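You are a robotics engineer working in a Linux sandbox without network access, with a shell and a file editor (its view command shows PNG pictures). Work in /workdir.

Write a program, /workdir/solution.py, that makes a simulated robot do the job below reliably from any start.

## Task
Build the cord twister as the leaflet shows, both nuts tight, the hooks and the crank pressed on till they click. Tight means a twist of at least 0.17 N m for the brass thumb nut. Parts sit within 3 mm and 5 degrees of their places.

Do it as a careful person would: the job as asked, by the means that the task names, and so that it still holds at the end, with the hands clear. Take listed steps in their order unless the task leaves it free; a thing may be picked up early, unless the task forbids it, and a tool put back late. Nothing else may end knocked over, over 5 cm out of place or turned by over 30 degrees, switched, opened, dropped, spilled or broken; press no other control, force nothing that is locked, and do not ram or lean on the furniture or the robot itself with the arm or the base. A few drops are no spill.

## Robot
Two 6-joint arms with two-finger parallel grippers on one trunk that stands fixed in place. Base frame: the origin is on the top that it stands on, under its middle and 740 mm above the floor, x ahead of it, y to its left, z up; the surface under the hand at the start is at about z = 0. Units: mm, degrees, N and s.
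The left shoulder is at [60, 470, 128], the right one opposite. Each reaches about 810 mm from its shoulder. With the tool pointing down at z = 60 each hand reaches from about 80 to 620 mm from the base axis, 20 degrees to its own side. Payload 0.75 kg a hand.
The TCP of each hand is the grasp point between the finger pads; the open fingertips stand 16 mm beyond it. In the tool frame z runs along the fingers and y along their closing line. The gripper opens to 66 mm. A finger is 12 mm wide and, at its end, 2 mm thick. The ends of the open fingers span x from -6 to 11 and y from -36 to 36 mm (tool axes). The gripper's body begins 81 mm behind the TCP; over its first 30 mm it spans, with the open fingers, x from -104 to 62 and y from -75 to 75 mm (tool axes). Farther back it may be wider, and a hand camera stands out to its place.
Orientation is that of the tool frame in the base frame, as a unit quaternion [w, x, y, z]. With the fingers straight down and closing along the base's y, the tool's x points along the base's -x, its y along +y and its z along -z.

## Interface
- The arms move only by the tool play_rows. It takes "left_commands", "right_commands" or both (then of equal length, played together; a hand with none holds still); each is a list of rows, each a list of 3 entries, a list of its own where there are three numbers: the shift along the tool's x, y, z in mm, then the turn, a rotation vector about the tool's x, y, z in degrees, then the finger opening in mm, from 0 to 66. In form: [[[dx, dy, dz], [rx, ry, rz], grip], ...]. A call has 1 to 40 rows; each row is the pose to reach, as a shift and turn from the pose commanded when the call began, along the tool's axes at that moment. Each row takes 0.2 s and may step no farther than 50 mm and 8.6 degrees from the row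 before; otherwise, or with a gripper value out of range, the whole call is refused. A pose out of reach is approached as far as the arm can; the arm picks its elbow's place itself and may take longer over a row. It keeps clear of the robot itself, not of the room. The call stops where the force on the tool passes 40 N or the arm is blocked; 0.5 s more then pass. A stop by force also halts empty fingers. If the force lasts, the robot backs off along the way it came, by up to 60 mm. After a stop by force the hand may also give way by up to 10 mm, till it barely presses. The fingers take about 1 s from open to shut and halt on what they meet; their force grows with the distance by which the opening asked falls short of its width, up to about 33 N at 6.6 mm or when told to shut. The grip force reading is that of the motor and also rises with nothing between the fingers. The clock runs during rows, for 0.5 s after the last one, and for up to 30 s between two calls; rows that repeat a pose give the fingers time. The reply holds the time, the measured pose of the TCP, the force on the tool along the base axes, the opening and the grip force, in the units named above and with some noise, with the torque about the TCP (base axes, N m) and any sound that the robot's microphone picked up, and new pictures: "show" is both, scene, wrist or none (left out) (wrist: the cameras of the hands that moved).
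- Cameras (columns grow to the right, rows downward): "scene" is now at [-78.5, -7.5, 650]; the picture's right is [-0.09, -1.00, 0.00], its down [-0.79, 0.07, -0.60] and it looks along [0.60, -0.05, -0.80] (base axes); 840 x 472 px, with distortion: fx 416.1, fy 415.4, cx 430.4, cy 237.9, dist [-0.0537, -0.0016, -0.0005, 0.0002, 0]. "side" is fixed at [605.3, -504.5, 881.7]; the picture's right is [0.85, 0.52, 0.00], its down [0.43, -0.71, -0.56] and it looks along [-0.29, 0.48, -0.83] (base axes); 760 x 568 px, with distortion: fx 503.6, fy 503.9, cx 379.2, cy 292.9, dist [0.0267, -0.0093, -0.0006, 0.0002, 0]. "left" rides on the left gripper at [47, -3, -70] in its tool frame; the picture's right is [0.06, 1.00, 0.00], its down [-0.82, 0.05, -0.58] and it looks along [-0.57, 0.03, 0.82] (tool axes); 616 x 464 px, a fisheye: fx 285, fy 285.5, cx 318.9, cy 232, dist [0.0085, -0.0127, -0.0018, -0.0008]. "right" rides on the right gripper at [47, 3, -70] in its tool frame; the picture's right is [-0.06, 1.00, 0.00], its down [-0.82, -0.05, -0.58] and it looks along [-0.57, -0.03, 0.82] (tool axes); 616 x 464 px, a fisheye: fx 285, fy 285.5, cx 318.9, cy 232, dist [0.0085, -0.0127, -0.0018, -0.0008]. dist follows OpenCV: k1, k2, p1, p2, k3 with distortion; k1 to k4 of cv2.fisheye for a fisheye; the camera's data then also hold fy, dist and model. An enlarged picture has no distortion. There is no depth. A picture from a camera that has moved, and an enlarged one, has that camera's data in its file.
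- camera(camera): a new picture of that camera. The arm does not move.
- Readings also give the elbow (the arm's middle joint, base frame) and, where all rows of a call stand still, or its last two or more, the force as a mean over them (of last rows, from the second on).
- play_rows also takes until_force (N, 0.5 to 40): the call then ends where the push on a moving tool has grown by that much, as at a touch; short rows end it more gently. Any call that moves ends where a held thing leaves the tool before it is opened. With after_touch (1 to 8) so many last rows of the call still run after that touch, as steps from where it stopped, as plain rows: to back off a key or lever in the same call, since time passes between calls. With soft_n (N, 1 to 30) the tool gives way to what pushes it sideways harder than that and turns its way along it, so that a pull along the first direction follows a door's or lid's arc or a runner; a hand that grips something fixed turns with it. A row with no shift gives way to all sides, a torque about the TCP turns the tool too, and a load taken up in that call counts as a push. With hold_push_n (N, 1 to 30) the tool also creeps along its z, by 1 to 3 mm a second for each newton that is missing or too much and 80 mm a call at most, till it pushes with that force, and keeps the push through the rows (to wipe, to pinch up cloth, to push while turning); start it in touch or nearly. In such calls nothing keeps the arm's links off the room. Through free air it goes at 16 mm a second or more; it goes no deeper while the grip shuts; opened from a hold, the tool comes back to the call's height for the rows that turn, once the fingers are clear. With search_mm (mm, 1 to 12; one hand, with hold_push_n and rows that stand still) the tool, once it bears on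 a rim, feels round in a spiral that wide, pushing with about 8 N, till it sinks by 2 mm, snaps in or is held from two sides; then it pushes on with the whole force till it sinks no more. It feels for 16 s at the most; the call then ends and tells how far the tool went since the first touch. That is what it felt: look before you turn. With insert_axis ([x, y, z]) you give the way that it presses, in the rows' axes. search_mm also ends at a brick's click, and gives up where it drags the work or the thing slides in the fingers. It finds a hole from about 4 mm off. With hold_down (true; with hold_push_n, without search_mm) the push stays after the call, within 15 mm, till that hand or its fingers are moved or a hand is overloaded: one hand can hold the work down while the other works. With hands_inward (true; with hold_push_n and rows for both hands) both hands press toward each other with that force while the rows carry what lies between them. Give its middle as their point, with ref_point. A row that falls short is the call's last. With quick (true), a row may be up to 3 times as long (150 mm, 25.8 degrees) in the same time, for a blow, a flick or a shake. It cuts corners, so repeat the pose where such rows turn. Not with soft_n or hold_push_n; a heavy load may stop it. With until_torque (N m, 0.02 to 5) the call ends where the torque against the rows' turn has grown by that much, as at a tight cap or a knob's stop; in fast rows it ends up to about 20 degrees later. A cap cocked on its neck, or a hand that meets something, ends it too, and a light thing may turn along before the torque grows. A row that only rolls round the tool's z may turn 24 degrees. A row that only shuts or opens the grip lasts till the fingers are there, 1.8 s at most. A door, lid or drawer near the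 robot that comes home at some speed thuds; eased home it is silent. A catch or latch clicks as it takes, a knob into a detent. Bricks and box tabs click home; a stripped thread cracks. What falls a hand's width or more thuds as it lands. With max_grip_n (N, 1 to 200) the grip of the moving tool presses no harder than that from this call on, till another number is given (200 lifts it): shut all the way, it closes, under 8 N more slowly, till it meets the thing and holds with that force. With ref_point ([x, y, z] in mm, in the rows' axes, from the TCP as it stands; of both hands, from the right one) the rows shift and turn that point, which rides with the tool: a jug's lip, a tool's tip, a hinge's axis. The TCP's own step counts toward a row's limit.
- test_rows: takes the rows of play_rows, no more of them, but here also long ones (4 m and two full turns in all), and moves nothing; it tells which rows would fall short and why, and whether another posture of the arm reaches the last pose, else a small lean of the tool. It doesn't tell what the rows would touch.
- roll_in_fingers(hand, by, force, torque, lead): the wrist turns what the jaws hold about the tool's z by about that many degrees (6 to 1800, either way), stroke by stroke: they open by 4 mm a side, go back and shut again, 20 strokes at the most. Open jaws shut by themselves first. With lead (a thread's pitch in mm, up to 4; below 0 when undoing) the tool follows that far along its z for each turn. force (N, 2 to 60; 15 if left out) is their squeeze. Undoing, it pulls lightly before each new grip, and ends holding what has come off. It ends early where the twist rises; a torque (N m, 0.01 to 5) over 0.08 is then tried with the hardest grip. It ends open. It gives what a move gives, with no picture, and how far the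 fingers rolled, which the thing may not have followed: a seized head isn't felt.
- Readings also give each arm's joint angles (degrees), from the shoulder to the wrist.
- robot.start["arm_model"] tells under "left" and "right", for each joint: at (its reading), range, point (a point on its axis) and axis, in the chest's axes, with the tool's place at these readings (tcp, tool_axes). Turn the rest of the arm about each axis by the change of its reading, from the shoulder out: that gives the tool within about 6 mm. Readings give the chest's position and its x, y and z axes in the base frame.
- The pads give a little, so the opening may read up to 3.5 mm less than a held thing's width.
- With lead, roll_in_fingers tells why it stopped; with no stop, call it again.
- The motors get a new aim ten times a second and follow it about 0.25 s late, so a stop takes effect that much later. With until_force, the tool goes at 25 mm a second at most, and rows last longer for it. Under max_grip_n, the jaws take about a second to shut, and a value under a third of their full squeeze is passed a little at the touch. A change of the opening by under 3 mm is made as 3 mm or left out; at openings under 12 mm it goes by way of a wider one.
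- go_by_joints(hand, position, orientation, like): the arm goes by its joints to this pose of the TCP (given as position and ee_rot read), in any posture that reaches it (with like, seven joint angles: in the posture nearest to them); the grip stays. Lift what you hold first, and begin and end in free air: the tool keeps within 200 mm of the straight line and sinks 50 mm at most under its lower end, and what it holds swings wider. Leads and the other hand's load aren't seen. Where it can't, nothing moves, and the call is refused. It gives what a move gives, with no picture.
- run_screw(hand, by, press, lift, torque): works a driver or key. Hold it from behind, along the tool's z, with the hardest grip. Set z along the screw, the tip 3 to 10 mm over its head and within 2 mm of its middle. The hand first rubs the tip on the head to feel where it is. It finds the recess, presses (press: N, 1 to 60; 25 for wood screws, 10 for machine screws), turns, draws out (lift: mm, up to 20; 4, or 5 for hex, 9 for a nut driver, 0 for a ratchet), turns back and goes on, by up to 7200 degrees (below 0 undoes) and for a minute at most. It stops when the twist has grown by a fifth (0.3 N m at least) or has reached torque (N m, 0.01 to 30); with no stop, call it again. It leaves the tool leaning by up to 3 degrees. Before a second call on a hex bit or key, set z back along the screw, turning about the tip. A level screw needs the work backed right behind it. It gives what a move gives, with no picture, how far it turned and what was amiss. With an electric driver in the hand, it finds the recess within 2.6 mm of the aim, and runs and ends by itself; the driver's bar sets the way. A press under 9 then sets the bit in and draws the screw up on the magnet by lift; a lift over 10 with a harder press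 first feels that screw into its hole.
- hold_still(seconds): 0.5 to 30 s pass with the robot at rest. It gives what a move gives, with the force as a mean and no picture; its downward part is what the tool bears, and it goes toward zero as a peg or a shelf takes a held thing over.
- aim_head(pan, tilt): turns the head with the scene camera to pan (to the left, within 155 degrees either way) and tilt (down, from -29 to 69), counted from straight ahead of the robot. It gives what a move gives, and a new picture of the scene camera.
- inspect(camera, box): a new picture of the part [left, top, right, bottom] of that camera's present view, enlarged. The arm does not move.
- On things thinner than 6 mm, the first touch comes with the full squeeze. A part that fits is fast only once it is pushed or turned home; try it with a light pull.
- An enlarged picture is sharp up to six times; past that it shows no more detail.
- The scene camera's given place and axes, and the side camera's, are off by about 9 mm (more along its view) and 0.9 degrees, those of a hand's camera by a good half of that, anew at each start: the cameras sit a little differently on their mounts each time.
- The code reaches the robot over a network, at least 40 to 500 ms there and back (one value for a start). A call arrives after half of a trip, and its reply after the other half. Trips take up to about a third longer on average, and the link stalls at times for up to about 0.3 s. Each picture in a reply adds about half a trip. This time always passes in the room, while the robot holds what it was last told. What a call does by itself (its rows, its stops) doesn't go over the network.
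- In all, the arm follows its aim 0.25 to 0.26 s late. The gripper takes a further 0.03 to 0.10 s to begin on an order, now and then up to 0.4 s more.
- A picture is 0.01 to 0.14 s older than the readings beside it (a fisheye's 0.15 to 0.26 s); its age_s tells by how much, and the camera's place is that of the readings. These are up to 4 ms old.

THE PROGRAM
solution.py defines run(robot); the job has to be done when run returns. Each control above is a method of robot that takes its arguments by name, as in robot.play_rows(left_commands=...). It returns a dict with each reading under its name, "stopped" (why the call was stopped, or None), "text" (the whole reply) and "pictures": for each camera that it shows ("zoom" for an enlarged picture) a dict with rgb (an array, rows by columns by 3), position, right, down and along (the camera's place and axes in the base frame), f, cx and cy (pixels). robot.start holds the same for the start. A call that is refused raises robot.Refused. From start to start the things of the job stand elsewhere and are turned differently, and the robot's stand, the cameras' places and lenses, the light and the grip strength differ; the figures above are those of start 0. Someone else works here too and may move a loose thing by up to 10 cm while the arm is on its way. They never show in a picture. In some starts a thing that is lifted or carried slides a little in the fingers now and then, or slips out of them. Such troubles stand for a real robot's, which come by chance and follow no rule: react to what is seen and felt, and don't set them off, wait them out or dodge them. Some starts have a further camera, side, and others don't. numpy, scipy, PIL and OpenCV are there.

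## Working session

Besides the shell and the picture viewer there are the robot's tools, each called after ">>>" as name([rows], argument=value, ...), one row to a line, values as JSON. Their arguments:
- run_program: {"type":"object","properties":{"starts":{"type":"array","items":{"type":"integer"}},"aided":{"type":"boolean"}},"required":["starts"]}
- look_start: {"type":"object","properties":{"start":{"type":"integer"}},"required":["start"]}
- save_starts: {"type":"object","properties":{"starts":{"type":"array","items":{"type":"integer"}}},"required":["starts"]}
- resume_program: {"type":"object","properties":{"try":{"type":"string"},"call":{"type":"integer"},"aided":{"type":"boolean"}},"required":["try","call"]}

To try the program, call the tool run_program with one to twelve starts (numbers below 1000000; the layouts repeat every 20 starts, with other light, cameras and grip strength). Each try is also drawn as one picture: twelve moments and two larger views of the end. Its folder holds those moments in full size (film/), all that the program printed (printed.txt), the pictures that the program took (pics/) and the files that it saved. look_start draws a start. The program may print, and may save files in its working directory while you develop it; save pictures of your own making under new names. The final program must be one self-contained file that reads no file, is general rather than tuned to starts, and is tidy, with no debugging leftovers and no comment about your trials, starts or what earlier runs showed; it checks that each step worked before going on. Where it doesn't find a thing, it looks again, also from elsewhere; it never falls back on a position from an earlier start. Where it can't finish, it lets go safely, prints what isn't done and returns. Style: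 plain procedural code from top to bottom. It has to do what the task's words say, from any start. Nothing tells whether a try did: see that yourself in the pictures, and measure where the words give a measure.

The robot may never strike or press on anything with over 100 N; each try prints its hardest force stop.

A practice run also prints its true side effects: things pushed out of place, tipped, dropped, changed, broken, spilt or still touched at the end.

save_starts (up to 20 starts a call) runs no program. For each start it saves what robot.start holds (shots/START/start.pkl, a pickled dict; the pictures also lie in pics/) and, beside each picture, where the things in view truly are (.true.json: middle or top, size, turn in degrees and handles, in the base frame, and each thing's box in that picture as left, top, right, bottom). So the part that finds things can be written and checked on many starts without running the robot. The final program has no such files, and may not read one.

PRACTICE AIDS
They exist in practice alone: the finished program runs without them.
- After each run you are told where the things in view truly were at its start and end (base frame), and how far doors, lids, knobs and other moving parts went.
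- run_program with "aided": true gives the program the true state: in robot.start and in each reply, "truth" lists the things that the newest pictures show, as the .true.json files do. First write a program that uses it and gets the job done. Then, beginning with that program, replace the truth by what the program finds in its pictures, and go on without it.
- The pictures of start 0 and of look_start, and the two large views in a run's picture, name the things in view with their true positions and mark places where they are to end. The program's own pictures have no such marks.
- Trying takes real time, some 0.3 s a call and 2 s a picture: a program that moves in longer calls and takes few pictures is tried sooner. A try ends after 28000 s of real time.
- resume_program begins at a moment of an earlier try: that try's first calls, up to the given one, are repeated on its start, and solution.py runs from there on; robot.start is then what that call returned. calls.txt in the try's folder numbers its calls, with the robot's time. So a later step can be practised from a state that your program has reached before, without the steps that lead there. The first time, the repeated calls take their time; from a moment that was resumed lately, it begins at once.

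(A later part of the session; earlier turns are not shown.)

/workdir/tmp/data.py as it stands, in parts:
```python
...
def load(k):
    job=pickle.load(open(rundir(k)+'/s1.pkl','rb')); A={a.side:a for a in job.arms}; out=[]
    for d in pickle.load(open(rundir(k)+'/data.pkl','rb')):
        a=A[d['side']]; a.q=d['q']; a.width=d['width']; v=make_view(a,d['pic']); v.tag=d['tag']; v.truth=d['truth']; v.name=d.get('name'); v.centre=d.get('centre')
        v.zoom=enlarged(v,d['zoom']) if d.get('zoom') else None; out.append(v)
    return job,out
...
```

View /workdir/runs/032_start11/film.png

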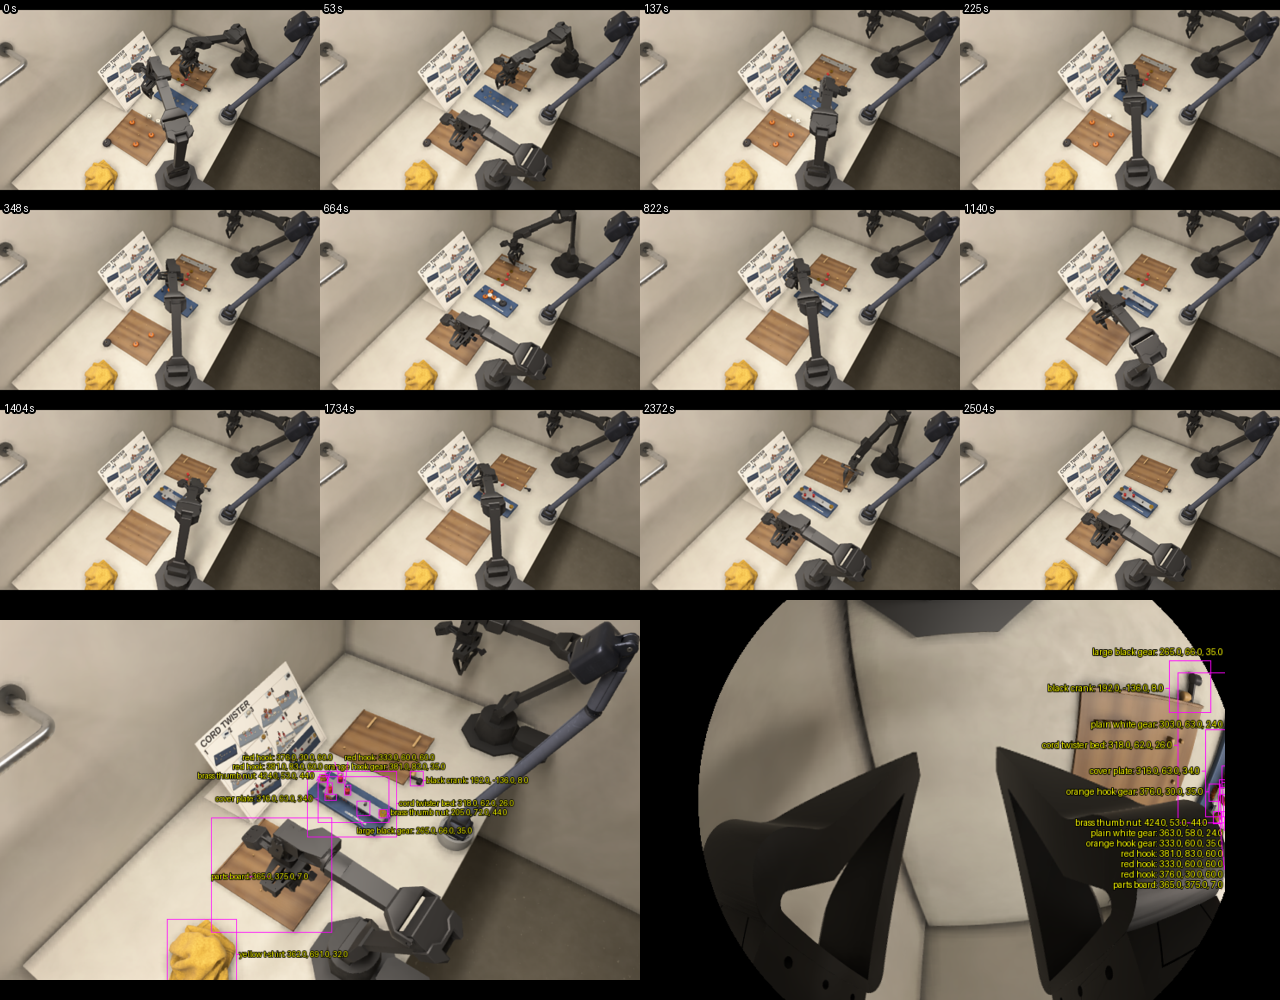

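```bash
cd /workdir && for d in runs/032_start*; do echo "$d pickF $(grep -c 'pick False' $d/trace.txt) putF $(grep -c 'put_on False' $d/trace.txt) press5 $(grep -c 'press 5' $d/trace.txt) search $(grep -c 'since the first touch' $d/trace.txt) relay $(grep -c 'plan_relay' $d/trace.txt) seek $(grep -c 'seek_bed' $d/trace.txt) centreF $(grep -c 'centre_on False' $d/trace.txt) wrenchF $(grep -c 'wrench False' $d/trace.txt) cut $(grep -c 'cut short' $d/trace.txt) moved $(grep -c MOVED $d/trace.txt) leant $(grep -c leant $d/trace.txt) left $(grep -c 'left the tool' $d/trace.txt)"; done; ls shots | tr '\n' ' '; python3 - <<'E'
import pickle,json,glob,numpy as np
for k in range(20):
    s=pickle.load(open(f'/workdir/shots/{k}/start.pkl','rb'))
    p=s['pictures']
    lf=[t for f in glob.glob(f'/workdir/shots/{k}/pics/*.true.json') for t in (lambda j: j if isinstance(j,list) else j.get('things',[]))(json.load(open(f))) if 'leaflet' in t['name']]
    print(k,'scene',np.round(p['scene']['position']),'side',np.round(p['side']['position']) if 'side' in p else None,s.get('head pan, tilt'),lf and (lf[0]['centre'],lf[0].get('size'),lf[0].get('yaw')))
E
```

```text
runs/032_start1 pickF 0 putF 0 press5 10 search 3 relay 10 seek 0 centreF 0 wrenchF 0 cut 0 moved 0 leant 0 left 0
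runs/032_start10 pickF 11 putF 0 press5 15 search 5 relay 9 seek 0 centreF 0 wrenchF 0 cut 0 moved 11 leant 0 left 0
runs/032_start11 pickF 10 putF 0 press5 16 search 4 relay 4 seek 0 centreF 2 wrenchF 0 cut 1 moved 6 leant 3 left 0
runs/032_start2 pickF 0 putF 0 press5 13 search 2 relay 2 seek 0 centreF 0 wrenchF 0 cut 0 moved 2 leant 0 left 0
runs/032_start4 pickF 0 putF 1 press5 15 search 2 relay 2 seek 0 centreF 7 wrenchF 0 cut 0 moved 3 leant 0 left 0
runs/032_start5 pickF 0 putF 0 press5 26 search 9 relay 2 seek 0 centreF 0 wrenchF 0 cut 0 moved 3 leant 0 left 0
runs/032_start6 pickF 0 putF 0 press5 15 search 1 relay 1 seek 0 centreF 1 wrenchF 0 cut 0 moved 3 leant 0 left 0
runs/032_start7 pickF 0 putF 0 press5 14 search 1 relay 1 seek 0 centreF 0 wrenchF 1 cut 0 moved 2 leant 0 left 1
runs/032_start8 pickF 0 putF 0 press5 13 search 0 relay 1 seek 0 centreF 0 wrenchF 0 cut 0 moved 2 leant 0 left 0
runs/032_start9 pickF 0 putF 2 press5 22 search 7 relay 2 seek 0 centreF 3 wrenchF 0 cut 0 moved 2 leant 0 left 0
0 1 10 11 12 13 14 15 16 17 18 19 2 3 4 5 6 7 8 9 0 scene [-78.  -8. 650.] side [ 605. -504.  882.] [-5.2, 52.9] ([617.0, -117.0, 133.0], [420.0, 193.0, 265.0], -87.0)
1 scene [544. 825. 685.] side [  -8.  302. 1036.] None []
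2 scene [-220. 1215. 1246.] side [-242.  531.  767.] None ([579.0, 15.0, 133.0], [420.0, 193.0, 265.0], -91.0)
3 scene [ 174.  785. 1192.] side [-134. -125. 1396.] None ([578.0, -54.0, 133.0], [420.0, 193.0, 265.0], -89.0)
4 scene [  27. -571.  864.] side [-222.  589.  681.] None ([627.0, 78.0, 133.0], [420.0, 193.0, 265.0], -91.0)
5 scene [-860. 1438. 1334.] side [-192.  612.  675.] None []
6 scene [613. 961. 982.] side [  72.  -46. 1070.] None []
7 scene [-452.  858. 1471.] side [506. 499. 940.] None []
8 scene [-256. 1139. 1309.] side [-552.  764.  825.] None []
9 scene [  64. -540.  912.] side [-168.  803. 1019.] None ([570.0, -20.0, 133.0], [420.0, 193.0, 265.0], -90.0)
10 scene [-212.  887.  992.] side [488. 769. 651.] None ([570.0, -20.0, 133.0], [420.0, 193.0, 265.0], -90.0)
11 scene [ -99.  835. 1168.] side [ 588. -422.  900.] None []
12 scene [547. 518. 934.] side [-593. 1065. 1153.] None []
13 scene [ 504.  850. 1167.] side [-256.  980. 1473.] None []
14 scene [-265. -488.  790.] side [526. 630. 790.] None ([576.0, -12.0, 133.0], [420.0, 193.0, 265.0], -90.0)
15 scene [103. 671. 829.] side [ -51.  -76. 1036.] None []
16 scene [211. 904. 621.] side [-251.  175. 1350.] None []
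17 scene [-329. -568.  686.] side [-494.  781.  872.] None []
18 scene [-314. -562.  701.] side [-199. -137. 1395.] None ([570.0, -20.0, 133.0], [420.0, 193.0, 265.0], -90.0)
19 scene [ -94.  886. 1085.] side [ 610.  921. 1085.] None []
```

```bash
cd /workdir && wc -l src/*.py && cat build.sh
```

```text
    7 src/00_head.py
   82 src/10_geom.py
  124 src/15_shapes.py
  164 src/20_arm.py
   89 src/25_moves.py
   91 src/27_room.py
   36 src/30_cam.py
  183 src/35_track.py
   82 src/37_maps.py
  135 src/40_calib.py
  117 src/45_find.py
  183 src/50_handle.py
  125 src/60_fasten.py
   72 src/70_build.py
   29 src/90_main.py
 1519 total
#!/bin/bash
# build.sh [extra files]: library plus extra files -> solution.py
cd /workdir; cat src/[0-8]*.py > lib.py; cat lib.py "$@" > solution.py
```

```bash
cd /workdir && cat src/00_head.py src/10_geom.py src/15_shapes.py
```

```text
from types import SimpleNamespace

import cv2
import numpy as np
from scipy.optimize import least_squares
from scipy.spatial.transform import Rotation

# ---------------------------------------------------------------- geometry

EX, EY, EZ = np.eye(3)
inv = np.linalg.inv
norm = np.linalg.norm


def rot(vector):
    """Rotation matrix of a rotation vector in degrees."""
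    return cv2.Rodrigues(np.radians(np.asarray(vector, float)))[0]


def rotvec(R):
    return Rotation.from_matrix(R).as_rotvec(degrees=True)


def pose(p=(0, 0, 0), R=np.eye(3)):
    T = np.eye(4)
    T[:3, :3], T[:3, 3] = R, p
    return T


def twist(x):
    return pose(x[:3], rot(x[3:]))


def untwist(T):
    return np.r_[T[:3, 3], rotvec(T[:3, :3])]


def apply(T, points):
    return np.asarray(points, float) @ T[:3, :3].T + T[:3, 3]


def unit(v):
    return v / np.maximum(norm(v, axis=-1, keepdims=True), 1e-12)


def wrap(angle, period=360.0):
    return (angle + period / 2) % period - period / 2


def heading(v):
    return np.degrees(np.arctan2(v[1], v[0]))


def angle_between(a, b):
    return np.degrees(np.arctan2(norm(np.cross(a, b)), np.dot(a, b)))


def angle_about(axis, a, b):
    return np.degrees(np.arctan2(np.cross(a, b) @ axis, a @ b - (a @ axis) * (b @ axis)))


def turn_onto(a, b):
    """The smallest rotation that takes direction a to direction b."""
    return rot(unit(np.cross(a, b)) * angle_between(a, b))


def orthonormal(columns):
    u, _, v = np.linalg.svd(np.array(columns, float).T)
    return u @ v


def flat_pose(x, y, z=0.0, yaw=0.0):
    return pose((x, y, z), rot(EZ * yaw))


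def shifted(T, offset):
    return pose(T[:3, 3] + offset, T[:3, :3])


def blend(A, B, s):
    turn = rotvec(A[:3, :3].T @ B[:3, :3])
    return pose(A[:3, 3] + s * (B[:3, 3] - A[:3, 3]), A[:3, :3] @ rot(s * turn))


def downward(yaw, pitch=0.0):
    """Hand pointing down, its camera on the side `yaw`; pitch lowers the camera's side."""
    return rot(EZ * yaw) @ rot(EY * pitch) @ np.diag([1.0, -1.0, -1.0])



# ---------------------------------------------------------------- shapes
# A shape is a list of layers: convex pieces, and the colour channel in which they are bright.
# Each layer hides those before it; one without a channel does nothing else.

def ring(radius, z, x=0.0, y=0.0, count=24):
    angles = np.arange(count) * 2 * np.pi / count
    return np.stack([x + radius * np.cos(angles), y + radius * np.sin(angles), np.full(count, z)], 1)


def cylinder(radius, low, high, x=0.0, y=0.0):
    return np.vstack([ring(radius, low, x, y), ring(radius, high, x, y)])


def box(xs, ys, zs):
    return np.array([[x, y, z] for x in xs for y in ys for z in zs], float)


def lathe(profile, x=0.0, y=0.0):
    return np.vstack([ring(radius, z, x, y) for radius, z in profile])


def gear(teeth):
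    hub = 1.25 * teeth - 2.9
    tooth = np.vstack([box((hub - 1, hub + 2.2), (-1.7, 1.7), (2, 10)), box((hub - 1, hub + 5.2), (-0.3, 0.3), (0, 12))])
    return [cylinder(hub, 0, 12)] + [tooth @ rot(EZ * 360 * k / teeth).T for k in range(teeth)]


def knurl(count, profile):
    ridge = np.array([rot(EZ * side * 180 / count) @ [radius * (0.93 if side else 1), 0, z]
                      for radius, z in profile for side in (-1, 0, 1)])
    return [lathe([(0.93 * radius, z) for radius, z in profile])] + [ridge @ rot(EZ * 360 * k / count).T for k in range(count)]


def lattice(xs, ys, zs, spacing=14):
    return box(*(np.linspace(low, high, int((high - low) / spacing) + 2) for low, high in (xs, ys, zs)))


WHITE_PINS = [(-45.0, 0.0), (15.8, 0.0)]
HOOK_PINS = [(-60.2, 26.33), (-60.2, -26.33), (-14.6, 0.0)]
CRANK_PIN = (53.7, 0.0)
PINS = WHITE_PINS + HOOK_PINS + [CRANK_PIN]
POSTS = [(-106.0, 0.0), (114.0, 0.0)]
WASHER_TOP, PIN_TOP, POST_TOP, PLATE_TOP, CLICKED, THREAD_START, STUD_TOP = 18.0, 29.0, 31.5, 37.5, 40.5, 43.5, 52.0

SLAB = np.vstack([box((-129.6, 129.6), (-57.5, 57.5), (1, 14.3)), box((-127, 127), (-55, 55), (17,))])
BED = [([SLAB], "bed"),
       ([ring(9.2, WASHER_TOP, *p) for p in PINS] + [ring(8.1, POST_TOP, *p) for p in POSTS], "steel"),
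       ([cylinder(3.5, 18, PIN_TOP, *p) for p in PINS] + [cylinder(4, POST_TOP, STUD_TOP, *p) for p in POSTS], None)]
BED_COLUMNS = ([(x, 0, 58, 17) for x in range(-80, 81, 40)] + [(*p, 3, PIN_TOP) for p in PINS]
               + [(*p, 8, POST_TOP) for p in POSTS] + [(*p, 3, STUD_TOP) for p in POSTS])

TOOTH_RIDGES = [box((10, 17.1), (-0.35, 0.35), (12,)) @ rot(EZ * 30 * k).T for k in range(12)]
NUT_PROFILE = [(11.2, 4), (12.1, 5), (12.1, 13), (11.2, 14)]
WIRE_PATH = np.array([(0, 0, 20.9), (0, 0, 25), (0, 3.7, 28.7), (0, 4.9, 31.5), (0, 4.7, 34.3), (0, 2.9, 36.7),
                      (0, 0, 37.6), (0, -2.9, 36.7), (0, -4.7, 34.3), (0, -5, 32)])
BEAD = 0.95 * unit(box(*[(-1, 0, 1)] * 3))
WIRE = [np.vstack([a + BEAD, b + BEAD]) for a, b in zip(WIRE_PATH, WIRE_PATH[1:])]
SHAFT = lathe([(4, 12), (4, 32), (2, 34)])
CRANK_ARM = np.vstack([box((5, 36), (-5, 5), (14, 18)), box((5, 35), (-6, 6), (14, 18)), box((5, 35), (-5, 5), (13, 19))])

UPRIGHT = [np.eye(3)]
ASKEW = [rot(rot(EZ * way) @ EX * tilt) @ rot(EZ * way / 7) for tilt in (16, 38) for way in range(tilt, 360, 60)]
LYING = [rot(EZ * way) @ rot(EY * 90) for way in range(0, 360, 30)]

# A kind of part, in a frame at the bottom of its bore:
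#   columns  upright cylinders (x, y, radius, top) that hold it
#   paint    the channel that shows it, as a spot of radius `spot` round the point `middle`
#   rests    the ways in which it may lie, and size how much of the table a close view of it takes in
#   period   the turn after which it looks the same
#   grip     the point that the pads hold, the tips reaching `depth` beyond it
#   sides    the headings from which the hand may take it; none if it is round there
#   width    what the fingers read there, and opening how far they open for it
#   entry    the height at which its bore meets its pin, and seat where it ends

WHITE_GEAR = SimpleNamespace(
    name="white gear", shape=[([ring(12.1, 12, count=36)] + TOOTH_RIDGES, "light"), ([ring(3.25, 12)], "dark")],
    columns=[(0, 0, 17.5, 12)],
    paint="white paint", spot=12, middle=(0, 0, 11), rests=UPRIGHT + ASKEW, size=65, period=30,
    grip=(0, 0, 6), depth=2.5, sides=range(15, 360, 30), width=32.2, opening=48, entry=PIN_TOP, seat=WASHER_TOP)
ORANGE_GEAR = SimpleNamespace(
    name="orange gear", shape=[(gear(12), "orange"), ([SHAFT], "any")], columns=[(0, 0, 17.5, 12), (0, 0, 4, 34)],
    paint="orange paint", spot=15, middle=(0, 0, 7), rests=UPRIGHT + ASKEW, size=65, period=30,
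    grip=(0, 0, 20), depth=4.5, sides=(), width=6.4, opening=26, entry=PIN_TOP, seat=WASHER_TOP)
BLACK_GEAR = SimpleNamespace(
    name="black gear", shape=[(gear(18), "dark"), ([SHAFT], "any")], columns=[(0, 0, 25, 12), (0, 0, 4, 34)],
    paint="black paint", spot=22, middle=(0, 0, 7), rests=UPRIGHT + ASKEW, size=80, period=20,
    grip=(0, 0, 20), depth=4.5, sides=(), width=6.4, opening=26, entry=PIN_TOP, seat=WASHER_TOP)
PLATE = SimpleNamespace(
    name="cover plate",
    shape=[([box((-118, 126), (-18.1, 18.1), (6,)), box((-80.3, -40.1), (-38.3, 38.3), (6,))], "any"),
           ([ring(4.75, 6, *p) for p in HOOK_PINS + [CRANK_PIN, POSTS[0]]] + [ring(3.7, 6, *POSTS[1])], "any")],
    columns=[(x, 0, 18, 6) for x in range(-100, 109, 16)] + [(-60, 20, 20, 6), (-60, -20, 20, 6)],
    paint=None, spot=40, middle=(0, 0, 6), rests=UPRIGHT, size=300, period=360,
    grip=(-3, 0, 3), depth=5, sides=(0, 180), width=35.2, opening=54, entry=STUD_TOP, seat=POST_TOP)
NUT = SimpleNamespace(
    name="thumb nut", shape=[(knurl(24, NUT_PROFILE), "any"), (knurl(24, NUT_PROFILE[2:3]), "any"),
                             (knurl(24, NUT_PROFILE[3:]), "any"), ([ring(3.25, 14)], "dark")],
    columns=[(0, 0, 12, 14)],
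    paint="brass", spot=11, middle=(0, 0, 9), rests=UPRIGHT + ASKEW, size=55, period=15,
    grip=(0, 0, 9), depth=5, sides=(), width=22.7, opening=38, entry=STUD_TOP, seat=THREAD_START)
HOOK = SimpleNamespace(
    name="hook", shape=[([lathe([(7, 0), (8, 1), (8, 18), (6, 20)])], "red"), ([ring(8, 18)], "any"),
                        ([ring(6, 20)], "any"), (WIRE, "any")],
    columns=[(0, 0, 8, 39)],
    paint="red paint", spot=9, middle=(0, 0, 10), rests=[R @ rot(EZ * roll) for R in LYING + UPRIGHT for roll in (0, 180)],
    size=70, period=360,
    grip=(0, 0, 12), depth=2.5, sides=(), width=14.5, opening=30, entry=STUD_TOP, seat=CLICKED)
CRANK = SimpleNamespace(
    name="crank", shape=[([lathe([(8, 0), (9, 1), (9, 18), (7, 20)]), CRANK_ARM], "dark"),
                         ([lathe([(5, 19), (7.5, 26), (7.5, 37.5), (6.8, 39.3), (5, 40)], 30)], "any")],
    columns=[(0, 0, 9, 20), (17, 0, 7, 19), (30, 0, 7.5, 40)],
    paint="black paint", spot=10, middle=(1, 0, 11), size=105, period=360,
    rests=[rot(EZ * more) @ R @ rot(EZ * side) for R in LYING for more in (0, 10, 20) for side in (90, -90)],
    grip=(30, 0, 32), depth=2.5, sides=(), width=13.6, opening=28, entry=STUD_TOP, seat=CLICKED)

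FINGER = np.array([[-39, 9.5, -100], [-5, 0, 0], [5, 0, 0], [5, 1.9, 0], [13.5, 21, -42], [17, 24, -53],
                   [17, 45, -58], [8, 90, -70], [-20, 90, -95]])
FINGER_EDGES = np.array([[[4.9, 0, 0], [-4.9, 0, 0]], [[-4.9, 0, 0], [-15.3, 2.9, -30]],
                         [[4.9, 1.9, 0], [8.2, 9.1, -16]]])
FINGER_POINTS = np.array([[x, y, -h] for h in (0, 4, 8, 13, 19, 26, 35, 46, 60, 75)
                          for x in np.linspace(-5 - 0.45 * h, 5 + 0.2 * h, 4) for y in (0.1 * h, 2 + 0.45 * h)])
HAND_BODY = np.vstack([lattice((-30, 20), (-76, 76), (-112, -88)), lattice((38, 58), (-12, 12), (-106, -88)),
                       lattice((-116, -40), (-36, 36), (-150, -104), 20), lattice((-40, 40), (-40, 40), (-250, -130), 45)])
```

```bash
cd /workdir && cat src/20_arm.py src/25_moves.py src/27_room.py
```

```text
# ---------------------------------------------------------------- arms

JOINTS = [0, 1, 3, 4, 5, 6]
JOINT_LOW = np.array([-170, -95, 22, -170, 12, -168.0])
JOINT_HIGH = np.array([170, 67, 165, 170, 120, 168.0])
SHOULDER, ROLL = np.eye(6)[[1, 5]]
DITHER = np.array([0.75, 1.5, -1.2, 0.9, 1.2, 0.9])
WRIST_DITHER = np.array([0, 0, 0, 0.7, 0.9, 0.7])


def make_arm(robot, side):
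    """An arm's chain at zero joint angles, its calibration and what it was last told.
    The last joint is counted about the tool's z, so that it screws in on either arm."""
    model = robot.start["arm_model"][side]
    chest, axes = np.array(robot.start["chest position"]), unit(np.array(model["axis"])[JOINTS])
    senses = np.r_[np.ones(5), np.sign(axes[5] @ model["tool_axes"][2])]
    arm = SimpleNamespace(robot=robot, side=side, sign=1 if side == "left" else -1, opening=66.0,
                          points=np.array(model["point"])[JOINTS] + chest, axes=axes * senses[:, None], senses=senses,
                          home=pose(model["tcp"] + chest, orthonormal(model["tool_axes"])),
                          offsets=np.zeros(6), tips=pose((3.5, 0, 14.5)), white=np.ones(3), load=None, parked=False,
                          clicked=False)
    frames = joint_frames(arm, -np.array(model["at"])[JOINTS] * senses)
    arm.points = np.array([apply(T, p) for T, p in zip(frames, arm.points)])
    arm.axes = np.array([T[:3, :3] @ a for T, a in zip(frames, arm.axes)])
    arm.home = frames[-1] @ arm.home
    take_reading(arm, robot.start)
    arm.aim = arm.q.copy()
    arm.mount = arm.given_mount = inv(forward(arm, arm.q)) @ given_camera_pose(robot.start["pictures"][side])
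    return arm


def joint_frames(arm, q):
    frames, T = [], np.eye(4)
    for point, axis, angle in zip(arm.points, arm.axes, q):
        R = rot(axis * angle)
        T = T @ pose(point - R @ point, R)
        frames.append(T)
    return frames


def forward(arm, q):
    return joint_frames(arm, q)[-1] @ arm.home


def inverse(arm, T):
    """Joint angles for a tool pose, elbow up and wrist unflipped; stretched if it is too far."""
    shoulder, elbow, wrist = arm.points[[1, 2, 4]]
    goal = apply(T @ inv(arm.home), wrist) - shoulder
    a, b = norm(elbow - shoulder), norm(wrist - elbow)
    q = np.zeros(6)
    q[0] = angle_about(arm.axes[0], np.cross(arm.axes[1], EZ), goal)
    bend = np.degrees(np.arccos(np.clip((goal @ goal - a * a - b * b) / (2 * a * b), -1, 1)))
    q[2] = bend - angle_about(arm.axes[2], elbow - shoulder, wrist - elbow)
    frames = joint_frames(arm, q)
    q[1] = angle_about(frames[0][:3, :3] @ arm.axes[1], apply(frames[2], wrist) - shoulder, goal)
    basis = orthonormal([arm.axes[3], arm.axes[4], np.cross(arm.axes[3], arm.axes[4])])
    rest = joint_frames(arm, q)[2][:3, :3].T @ T[:3, :3] @ arm.home[:3, :3].T
    q[3:] = Rotation.from_matrix(basis.T @ rest @ basis).as_euler("XYX", degrees=True)
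    q[5] *= np.sign(arm.axes[3] @ arm.axes[5])
    return q


def take_reading(arm, reply):
    """Joint angles that best agree with both the joint readings and the tool's read pose."""
    w, x, y, z = reply[arm.side + "_ee_rot"]
    read = pose(reply[arm.side + "_position"], Rotation.from_quat([x, y, z, w]).as_matrix())
    q = np.array(reply[arm.side + "_joint angles"])[JOINTS] * arm.senses
    back = inv(forward(arm, q))
    jacobian = np.array([untwist(back @ forward(arm, q + 0.01 * step)) / 0.01 for step in np.eye(6)]).T
    weight = np.repeat([1 / 0.08, 1 / 0.05], 3)
    arm.q = q + np.linalg.lstsq(np.vstack([jacobian * weight[:, None], np.eye(6) / 0.035]),
                                np.r_[untwist(back @ read) * weight, np.zeros(6)], rcond=None)[0]
    arm.width = reply[arm.side + "_grip_width"]
    arm.force = np.array(reply[arm.side + "_ft_force"])
    arm.clicked |= "snap" in reply["text"]
    arm.reply = reply


def hand_pose(arm, q=None):
    """True pose of the hand: the tool's axes, with the origin midway between the fingertips."""
    return forward(arm, (arm.q if q is None else q) + arm.offsets) @ arm.tips


def joints_for(arm, H):
    return inverse(arm, H @ inv(arm.tips)) - arm.offsets


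def joint_margin(arm, H):
    """Degrees that the joints have to spare at this hand pose; below zero it is out of reach."""
    q = joints_for(arm, H)
    return min((q - JOINT_LOW).min(), (JOINT_HIGH - q).min())


def send(arm, steps, aim, **options):
    """One call of rows that ends at a joint aim. False if it was stopped or fell short."""
    rows = [[step[:3].tolist(), step[3:].tolist(), float(arm.opening)] for step in steps]
    take_reading(arm, arm.robot.play_rows(**{arm.side + "_commands": rows}, **options))
    stopped = arm.reply["stopped"] or "out of reach" in arm.reply["text"] or np.abs(aim - arm.q).max() > 8
    arm.aim = arm.q.copy() if stopped or "hold_push_n" in options else np.array(aim)
    return not stopped


def play(arm, aims, **options):
    """Send the arm through these joint aims, a row each. False if it was stopped on the way."""
    while len(aims):
        back = inv(forward(arm, arm.aim))
        count = min(40, len(aims))
        while count > 1 and np.abs(np.array(aims[:count]) - arm.aim).sum(1).max() > 170:
            count -= 1
        if not send(arm, [untwist(back @ forward(arm, q)) for q in aims[:count]], aims[count - 1], **options):
            return False
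        aims = aims[count:]
    return True


def eased(count):
    """Fractions of a way that start and end gently."""
    ramp = np.minimum(np.minimum(np.arange(count) + 1, np.arange(count)[::-1] + 1), 3)
    return np.cumsum(ramp) / ramp.sum()


def reach_for(arm, q, point):
    """These joint angles with the first three changed so that the fingertips are at a point."""
    q = np.array(q)
    for _ in range(3):
        frames = joint_frames(arm, q + arm.offsets)
        tips = (frames[-1] @ arm.home @ arm.tips)[:3, 3]
        slopes = np.radians([np.cross(T[:3, :3] @ axis, tips - apply(T, on_axis))
                             for T, axis, on_axis in zip(frames[:3], arm.axes, arm.points)]).T
        bend = max(np.linalg.solve(slopes, point - tips)[2], min(0, JOINT_LOW[2] - q[2]))
        q[:3] += np.r_[np.linalg.lstsq(slopes[:, :2], point - tips - bend * slopes[:, 2], rcond=None)[0], bend]
    return q


def line(arm, q0, q1, step=40.0):
    """Joint aims from q0 to q1: the fingertips keep to a straight line and the wrist turns evenly."""
    p0, p1 = hand_pose(arm, q0)[:3, 3], hand_pose(arm, q1)[:3, 3]
    count = int(max(norm(p1 - p0) / step, np.abs(q1 - q0).max() / 6)) + 1
    while True:
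        aims = [reach_for(arm, q0 + s * (q1 - q0), p0 + s * (p1 - p0)) for s in eased(count + 2 * (count > 1))]
        tools = [forward(arm, q) for q in [q0] + aims]
        steps = np.array([untwist(inv(A) @ B) for A, B in zip(tools, tools[1:])])
        if norm(steps[:, :3], axis=1).max() < 45 and norm(steps[:, 3:], axis=1).max() < 7.5 or count > 150:
            return aims
        count += 1 + count // 8


def at_height(arm, q, height):
    """These joint angles with the shoulder alone turned so that the hand is at a height."""
    q = np.array(q)
    for _ in range(3):
        here = hand_pose(arm, q)[2, 3]
        q += SHOULDER * (height - here) / (hand_pose(arm, q + SHOULDER)[2, 3] - here)
    return q


def raised(arm, q, height):
    """Joint angles for the hand lifted to a height: straight up where the arm can, else by its shoulder."""
    H = hand_pose(arm, q)
    if H[2, 3] >= height:
        return q
    H = shifted(H, EZ * (height - H[2, 3]))
    straight = joint_margin(arm, H) > 0 and np.abs(joints_for(arm, H) - q)[3:].max() < 40
    return joints_for(arm, H) if straight else at_height(arm, q, height)


# ---------------------------------------------------------------- moves

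def rest(arm):
    take_reading(arm, arm.robot.hold_still(seconds=0.5))


def set_opening(arm, opening, rows=3, **options):
    arm.opening = min(opening, 66.0)
    play(arm, [arm.aim] * rows, **options)


def close_fingers(arm, force=200):
    set_opening(arm, 0.0, 2, max_grip_n=force)


def lift(arm, by):
    """False if the hand is held down."""
    height = hand_pose(arm)[2, 3] + by
    play(arm, line(arm, arm.aim, raised(arm, arm.aim, height), 12))
    return hand_pose(arm)[2, 3] > height - 0.8 * by


def roll(arm, angle, step, **options):
    """Turn the last joint alone. False if that was stopped."""
    steps = np.linspace(0, angle * ROLL, min(40, int(abs(angle) / step) + 1) + 1)[1:]
    return send(arm, steps, arm.aim + steps[-1], **options)


def wobble(arm, centre, size, rows):
    """Friction leaves each joint somewhere near its aim; a dying wobble shakes it loose."""
    swings = [centre + size * (1 - i / rows) * (-1) ** i for i in range(rows)]
    return play(arm, line(arm, arm.aim, centre, 12) + swings + [centre])


def misses(arm, q, H, points):
    """How far lowering the shoulder alone would leave the hand from H: its points sideways, then its turn."""
    landing = hand_pose(arm, at_height(arm, q, H[2, 3]))
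    sideways = (apply(landing, points) - apply(H, points))[:, :2]
    return np.r_[sideways.ravel(), 0.4 * rotvec(landing[:3, :3] @ H[:3, :3].T)]


def lined_up(arm, H, points, tolerance):
    miss = misses(arm, arm.q, H, points)
    return norm(miss[:-3].reshape(-1, 2), axis=1).max() < tolerance and norm(miss[-3:]) < 1.2 * tolerance


def line_up(arm, H, gap, tolerance, points=((0, 0, 0),)):
    """Hover a gap above H, so that lowering the shoulder alone brings the hand's points onto it."""
    hover, trim = at_height(arm, joints_for(arm, H), H[2, 3] + gap), None
    for _ in range(14):
        if trim is None:
            if not wobble(arm, hover, DITHER, 20):
                return False
            arm.aim = arm.aim + 0.7 * (arm.q - arm.aim)
        elif not wobble(arm, arm.aim + np.r_[0, 0, 0, 0.75 * trim], WRIST_DITHER, 8):
            return False
        if lined_up(arm, H, points, tolerance):
            break
        miss = misses(arm, arm.q, H, points)
        slopes = np.array([misses(arm, arm.q + step, H, points) - miss for step in np.eye(6)[3:]]).T
        trim = np.linalg.lstsq(slopes, -miss, rcond=None)[0]
        if norm(miss + slopes @ trim) > 0.5 or norm(trim) > 3 or hand_pose(arm)[2, 3] < H[2, 3] + gap - 6:
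            trim = None
    return True


def lower(arm, height, slack=2.0):
    """Lower the hand to a height by the shoulder alone, then stop pushing. False if something is in the way."""
    stuck = 0.5
    for _ in range(3):
        before = hand_pose(arm)[2, 3]
        if before < height + slack:
            break
        goal = arm.aim + at_height(arm, arm.q, height) - arm.q + stuck * SHOULDER
        if not play(arm, list(np.linspace(arm.aim, goal, int((before - height) / 3) + 2)[1:])):
            break
        stuck = 0.0
        if hand_pose(arm)[2, 3] > before - 0.5 and arm.aim[1] - arm.q[1] > 1.5:
            break
    play(arm, [arm.aim + SHOULDER * (arm.q - arm.aim - 0.2)])
    return hand_pose(arm)[2, 3] < height + slack + 1.5


def press(arm, force, rows=10, **options):
    """Creep straight down till the hand pushes with a force."""
    axis = -forward(arm, arm.q + arm.offsets)[2, :3]
    return play(arm, [arm.aim] * rows, hold_push_n=force, insert_axis=axis.tolist(), **options)


# ---------------------------------------------------------------- room for the hand

TRUNK = (18, 0, 55, 900)
LOOSE_HEIGHT = 24.0


def hull(kind):
    return [cylinder(radius, 0, top, x, y) for x, y, radius, top in kind.columns]


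def obstacles(job):
    """Upright cylinders (x, y, radius, top) round the trunk and what has been built so far."""
    columns = [TRUNK]
    if job.bed is not None:
        for listed, T in [(BED_COLUMNS, np.eye(4))] + [(kind.columns, T) for kind, T in job.built]:
            columns += [(*apply(job.bed @ T, [x, y, 0])[:2], radius, T[2, 3] + top) for x, y, radius, top in listed]
    return np.array(columns, float)


def clearance(job, H, opening, columns, load=()):
    """The hand's distance from the columns, from the leaflet that leans behind the work and from loose things."""
    finger = FINGER_POINTS + [0, opening / 2, 0]
    x, y, z = apply(H, np.vstack([HAND_BODY, finger, finger * [1, -1, 1], *load])).T
    beside = np.hypot(x[:, None] - columns[:, 0], y[:, None] - columns[:, 1]) - columns[:, 2]
    leaflet = np.max([0.9 * (job.depth + 0.45 * z - x), np.abs(y) - 340, z - 280], 0)
    return min(np.maximum(beside, z[:, None] - columns[:, 3]).min(), leaflet.min(), z[:len(HAND_BODY)].min() - LOOSE_HEIGHT)


def pose_cost(job, arm, H, opening, columns):
    """How awkward a hand pose is; infinite where it is out of reach or touches something."""
    q = joints_for(arm, H)
    margin = min((q - JOINT_LOW).min(), (JOINT_HIGH - q).min())
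    room = clearance(job, H, opening, columns) if margin > 0 else -1
    if room < 0:
        return np.inf
    return 0.4 * max(0, 12 - margin) + 2 * max(0, 5 - room) + (abs(q[3]) + abs(q[5])) / 70


def move_over(job, arm, H):
    """Up, across and down to a hand pose; where the direct way is tight, by a higher one nearer the trunk."""
    columns, goal = obstacles(job), joints_for(arm, H)
    load = [] if arm.load is None else [apply(arm.load.held, p) for p in hull(arm.load.kind)]
    hang = max([0] + [-(p @ H[2, :3]).min() for p in load])
    height = max(STUD_TOP, columns[1:, 3].max(initial=0)) + hang + 22
    routes = []
    for extra, depth in ((0, np.inf), (45, np.inf), (45, 390), (100, 300)):
        ends = [raised(arm, q, height + extra) for q in (arm.aim, goal)]
        drawn = [reach_for(arm, q, np.minimum(hand_pose(arm, q)[:3, 3], [depth, np.inf, np.inf])) for q in ends]
        stops = [arm.aim, ends[0], *drawn, ends[1], goal]
        legs = [line(arm, a, b) if np.abs(a - b).max() > 0.01 else [] for a, b in zip(stops, stops[1:])]
        room = min([50] + [clearance(job, hand_pose(arm, q), arm.width, columns, load) for q in sum(legs[1:4], [])])
        routes.append((room, sum(legs, [])))
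        if room > 12:
            break
    return play(arm, max(routes, key=lambda route: route[0])[1])


def park(job, arm):
    if not arm.parked:
        arm.parked = any(move_over(job, arm, pose((230, arm.sign * 470, 200), downward(180))) for _ in range(3))


def travel(job, arm, H):
    """Go to a hand pose with the other arm out of the way."""
    park(job, job.arms[arm is job.arms[0]])
    arm.parked = False
    return move_over(job, arm, H)


def camera_at(arm, target, distance, yaw, pitch, lean):
    """The hand pose that shows a target in the clear part of the picture, above the fingers."""
    R = downward(yaw, pitch) @ rot(EX * lean)
    eye = (inv(arm.tips) @ arm.mount)[:3, 3]
    return pose(target - R @ (eye + distance * rot(-10 * EY) @ EZ), R)


def look_at(job, arm, target, distance, yaw=None, pitch=0.0, lean=0.0):
    """Take a picture of a target, from as near the wanted side as the arm gets; None if it cannot."""
    if yaw is None:
        yaw = heading(arm.points[1] - target)
    columns, options = obstacles(job), []
    for turn in (0, -30, 30, -60, 60, -90, 90):
        for more in (0, 10, -10, 20, 30, 40):
            for farther in (0, 40):
                H = camera_at(arm, np.array(target, float), distance + farther, yaw + turn, pitch + more, lean)
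                cost = pose_cost(job, arm, shifted(H, -12 * EZ), arm.width + 20, columns)
                options.append((cost + abs(turn) / 20 + abs(more) / 5 + farther / 8, H))
    cost, H = min(options, key=lambda option: option[0])
    return look(arm) if np.isfinite(cost) and (travel(job, arm, H) or travel(job, arm, H)) else None
```

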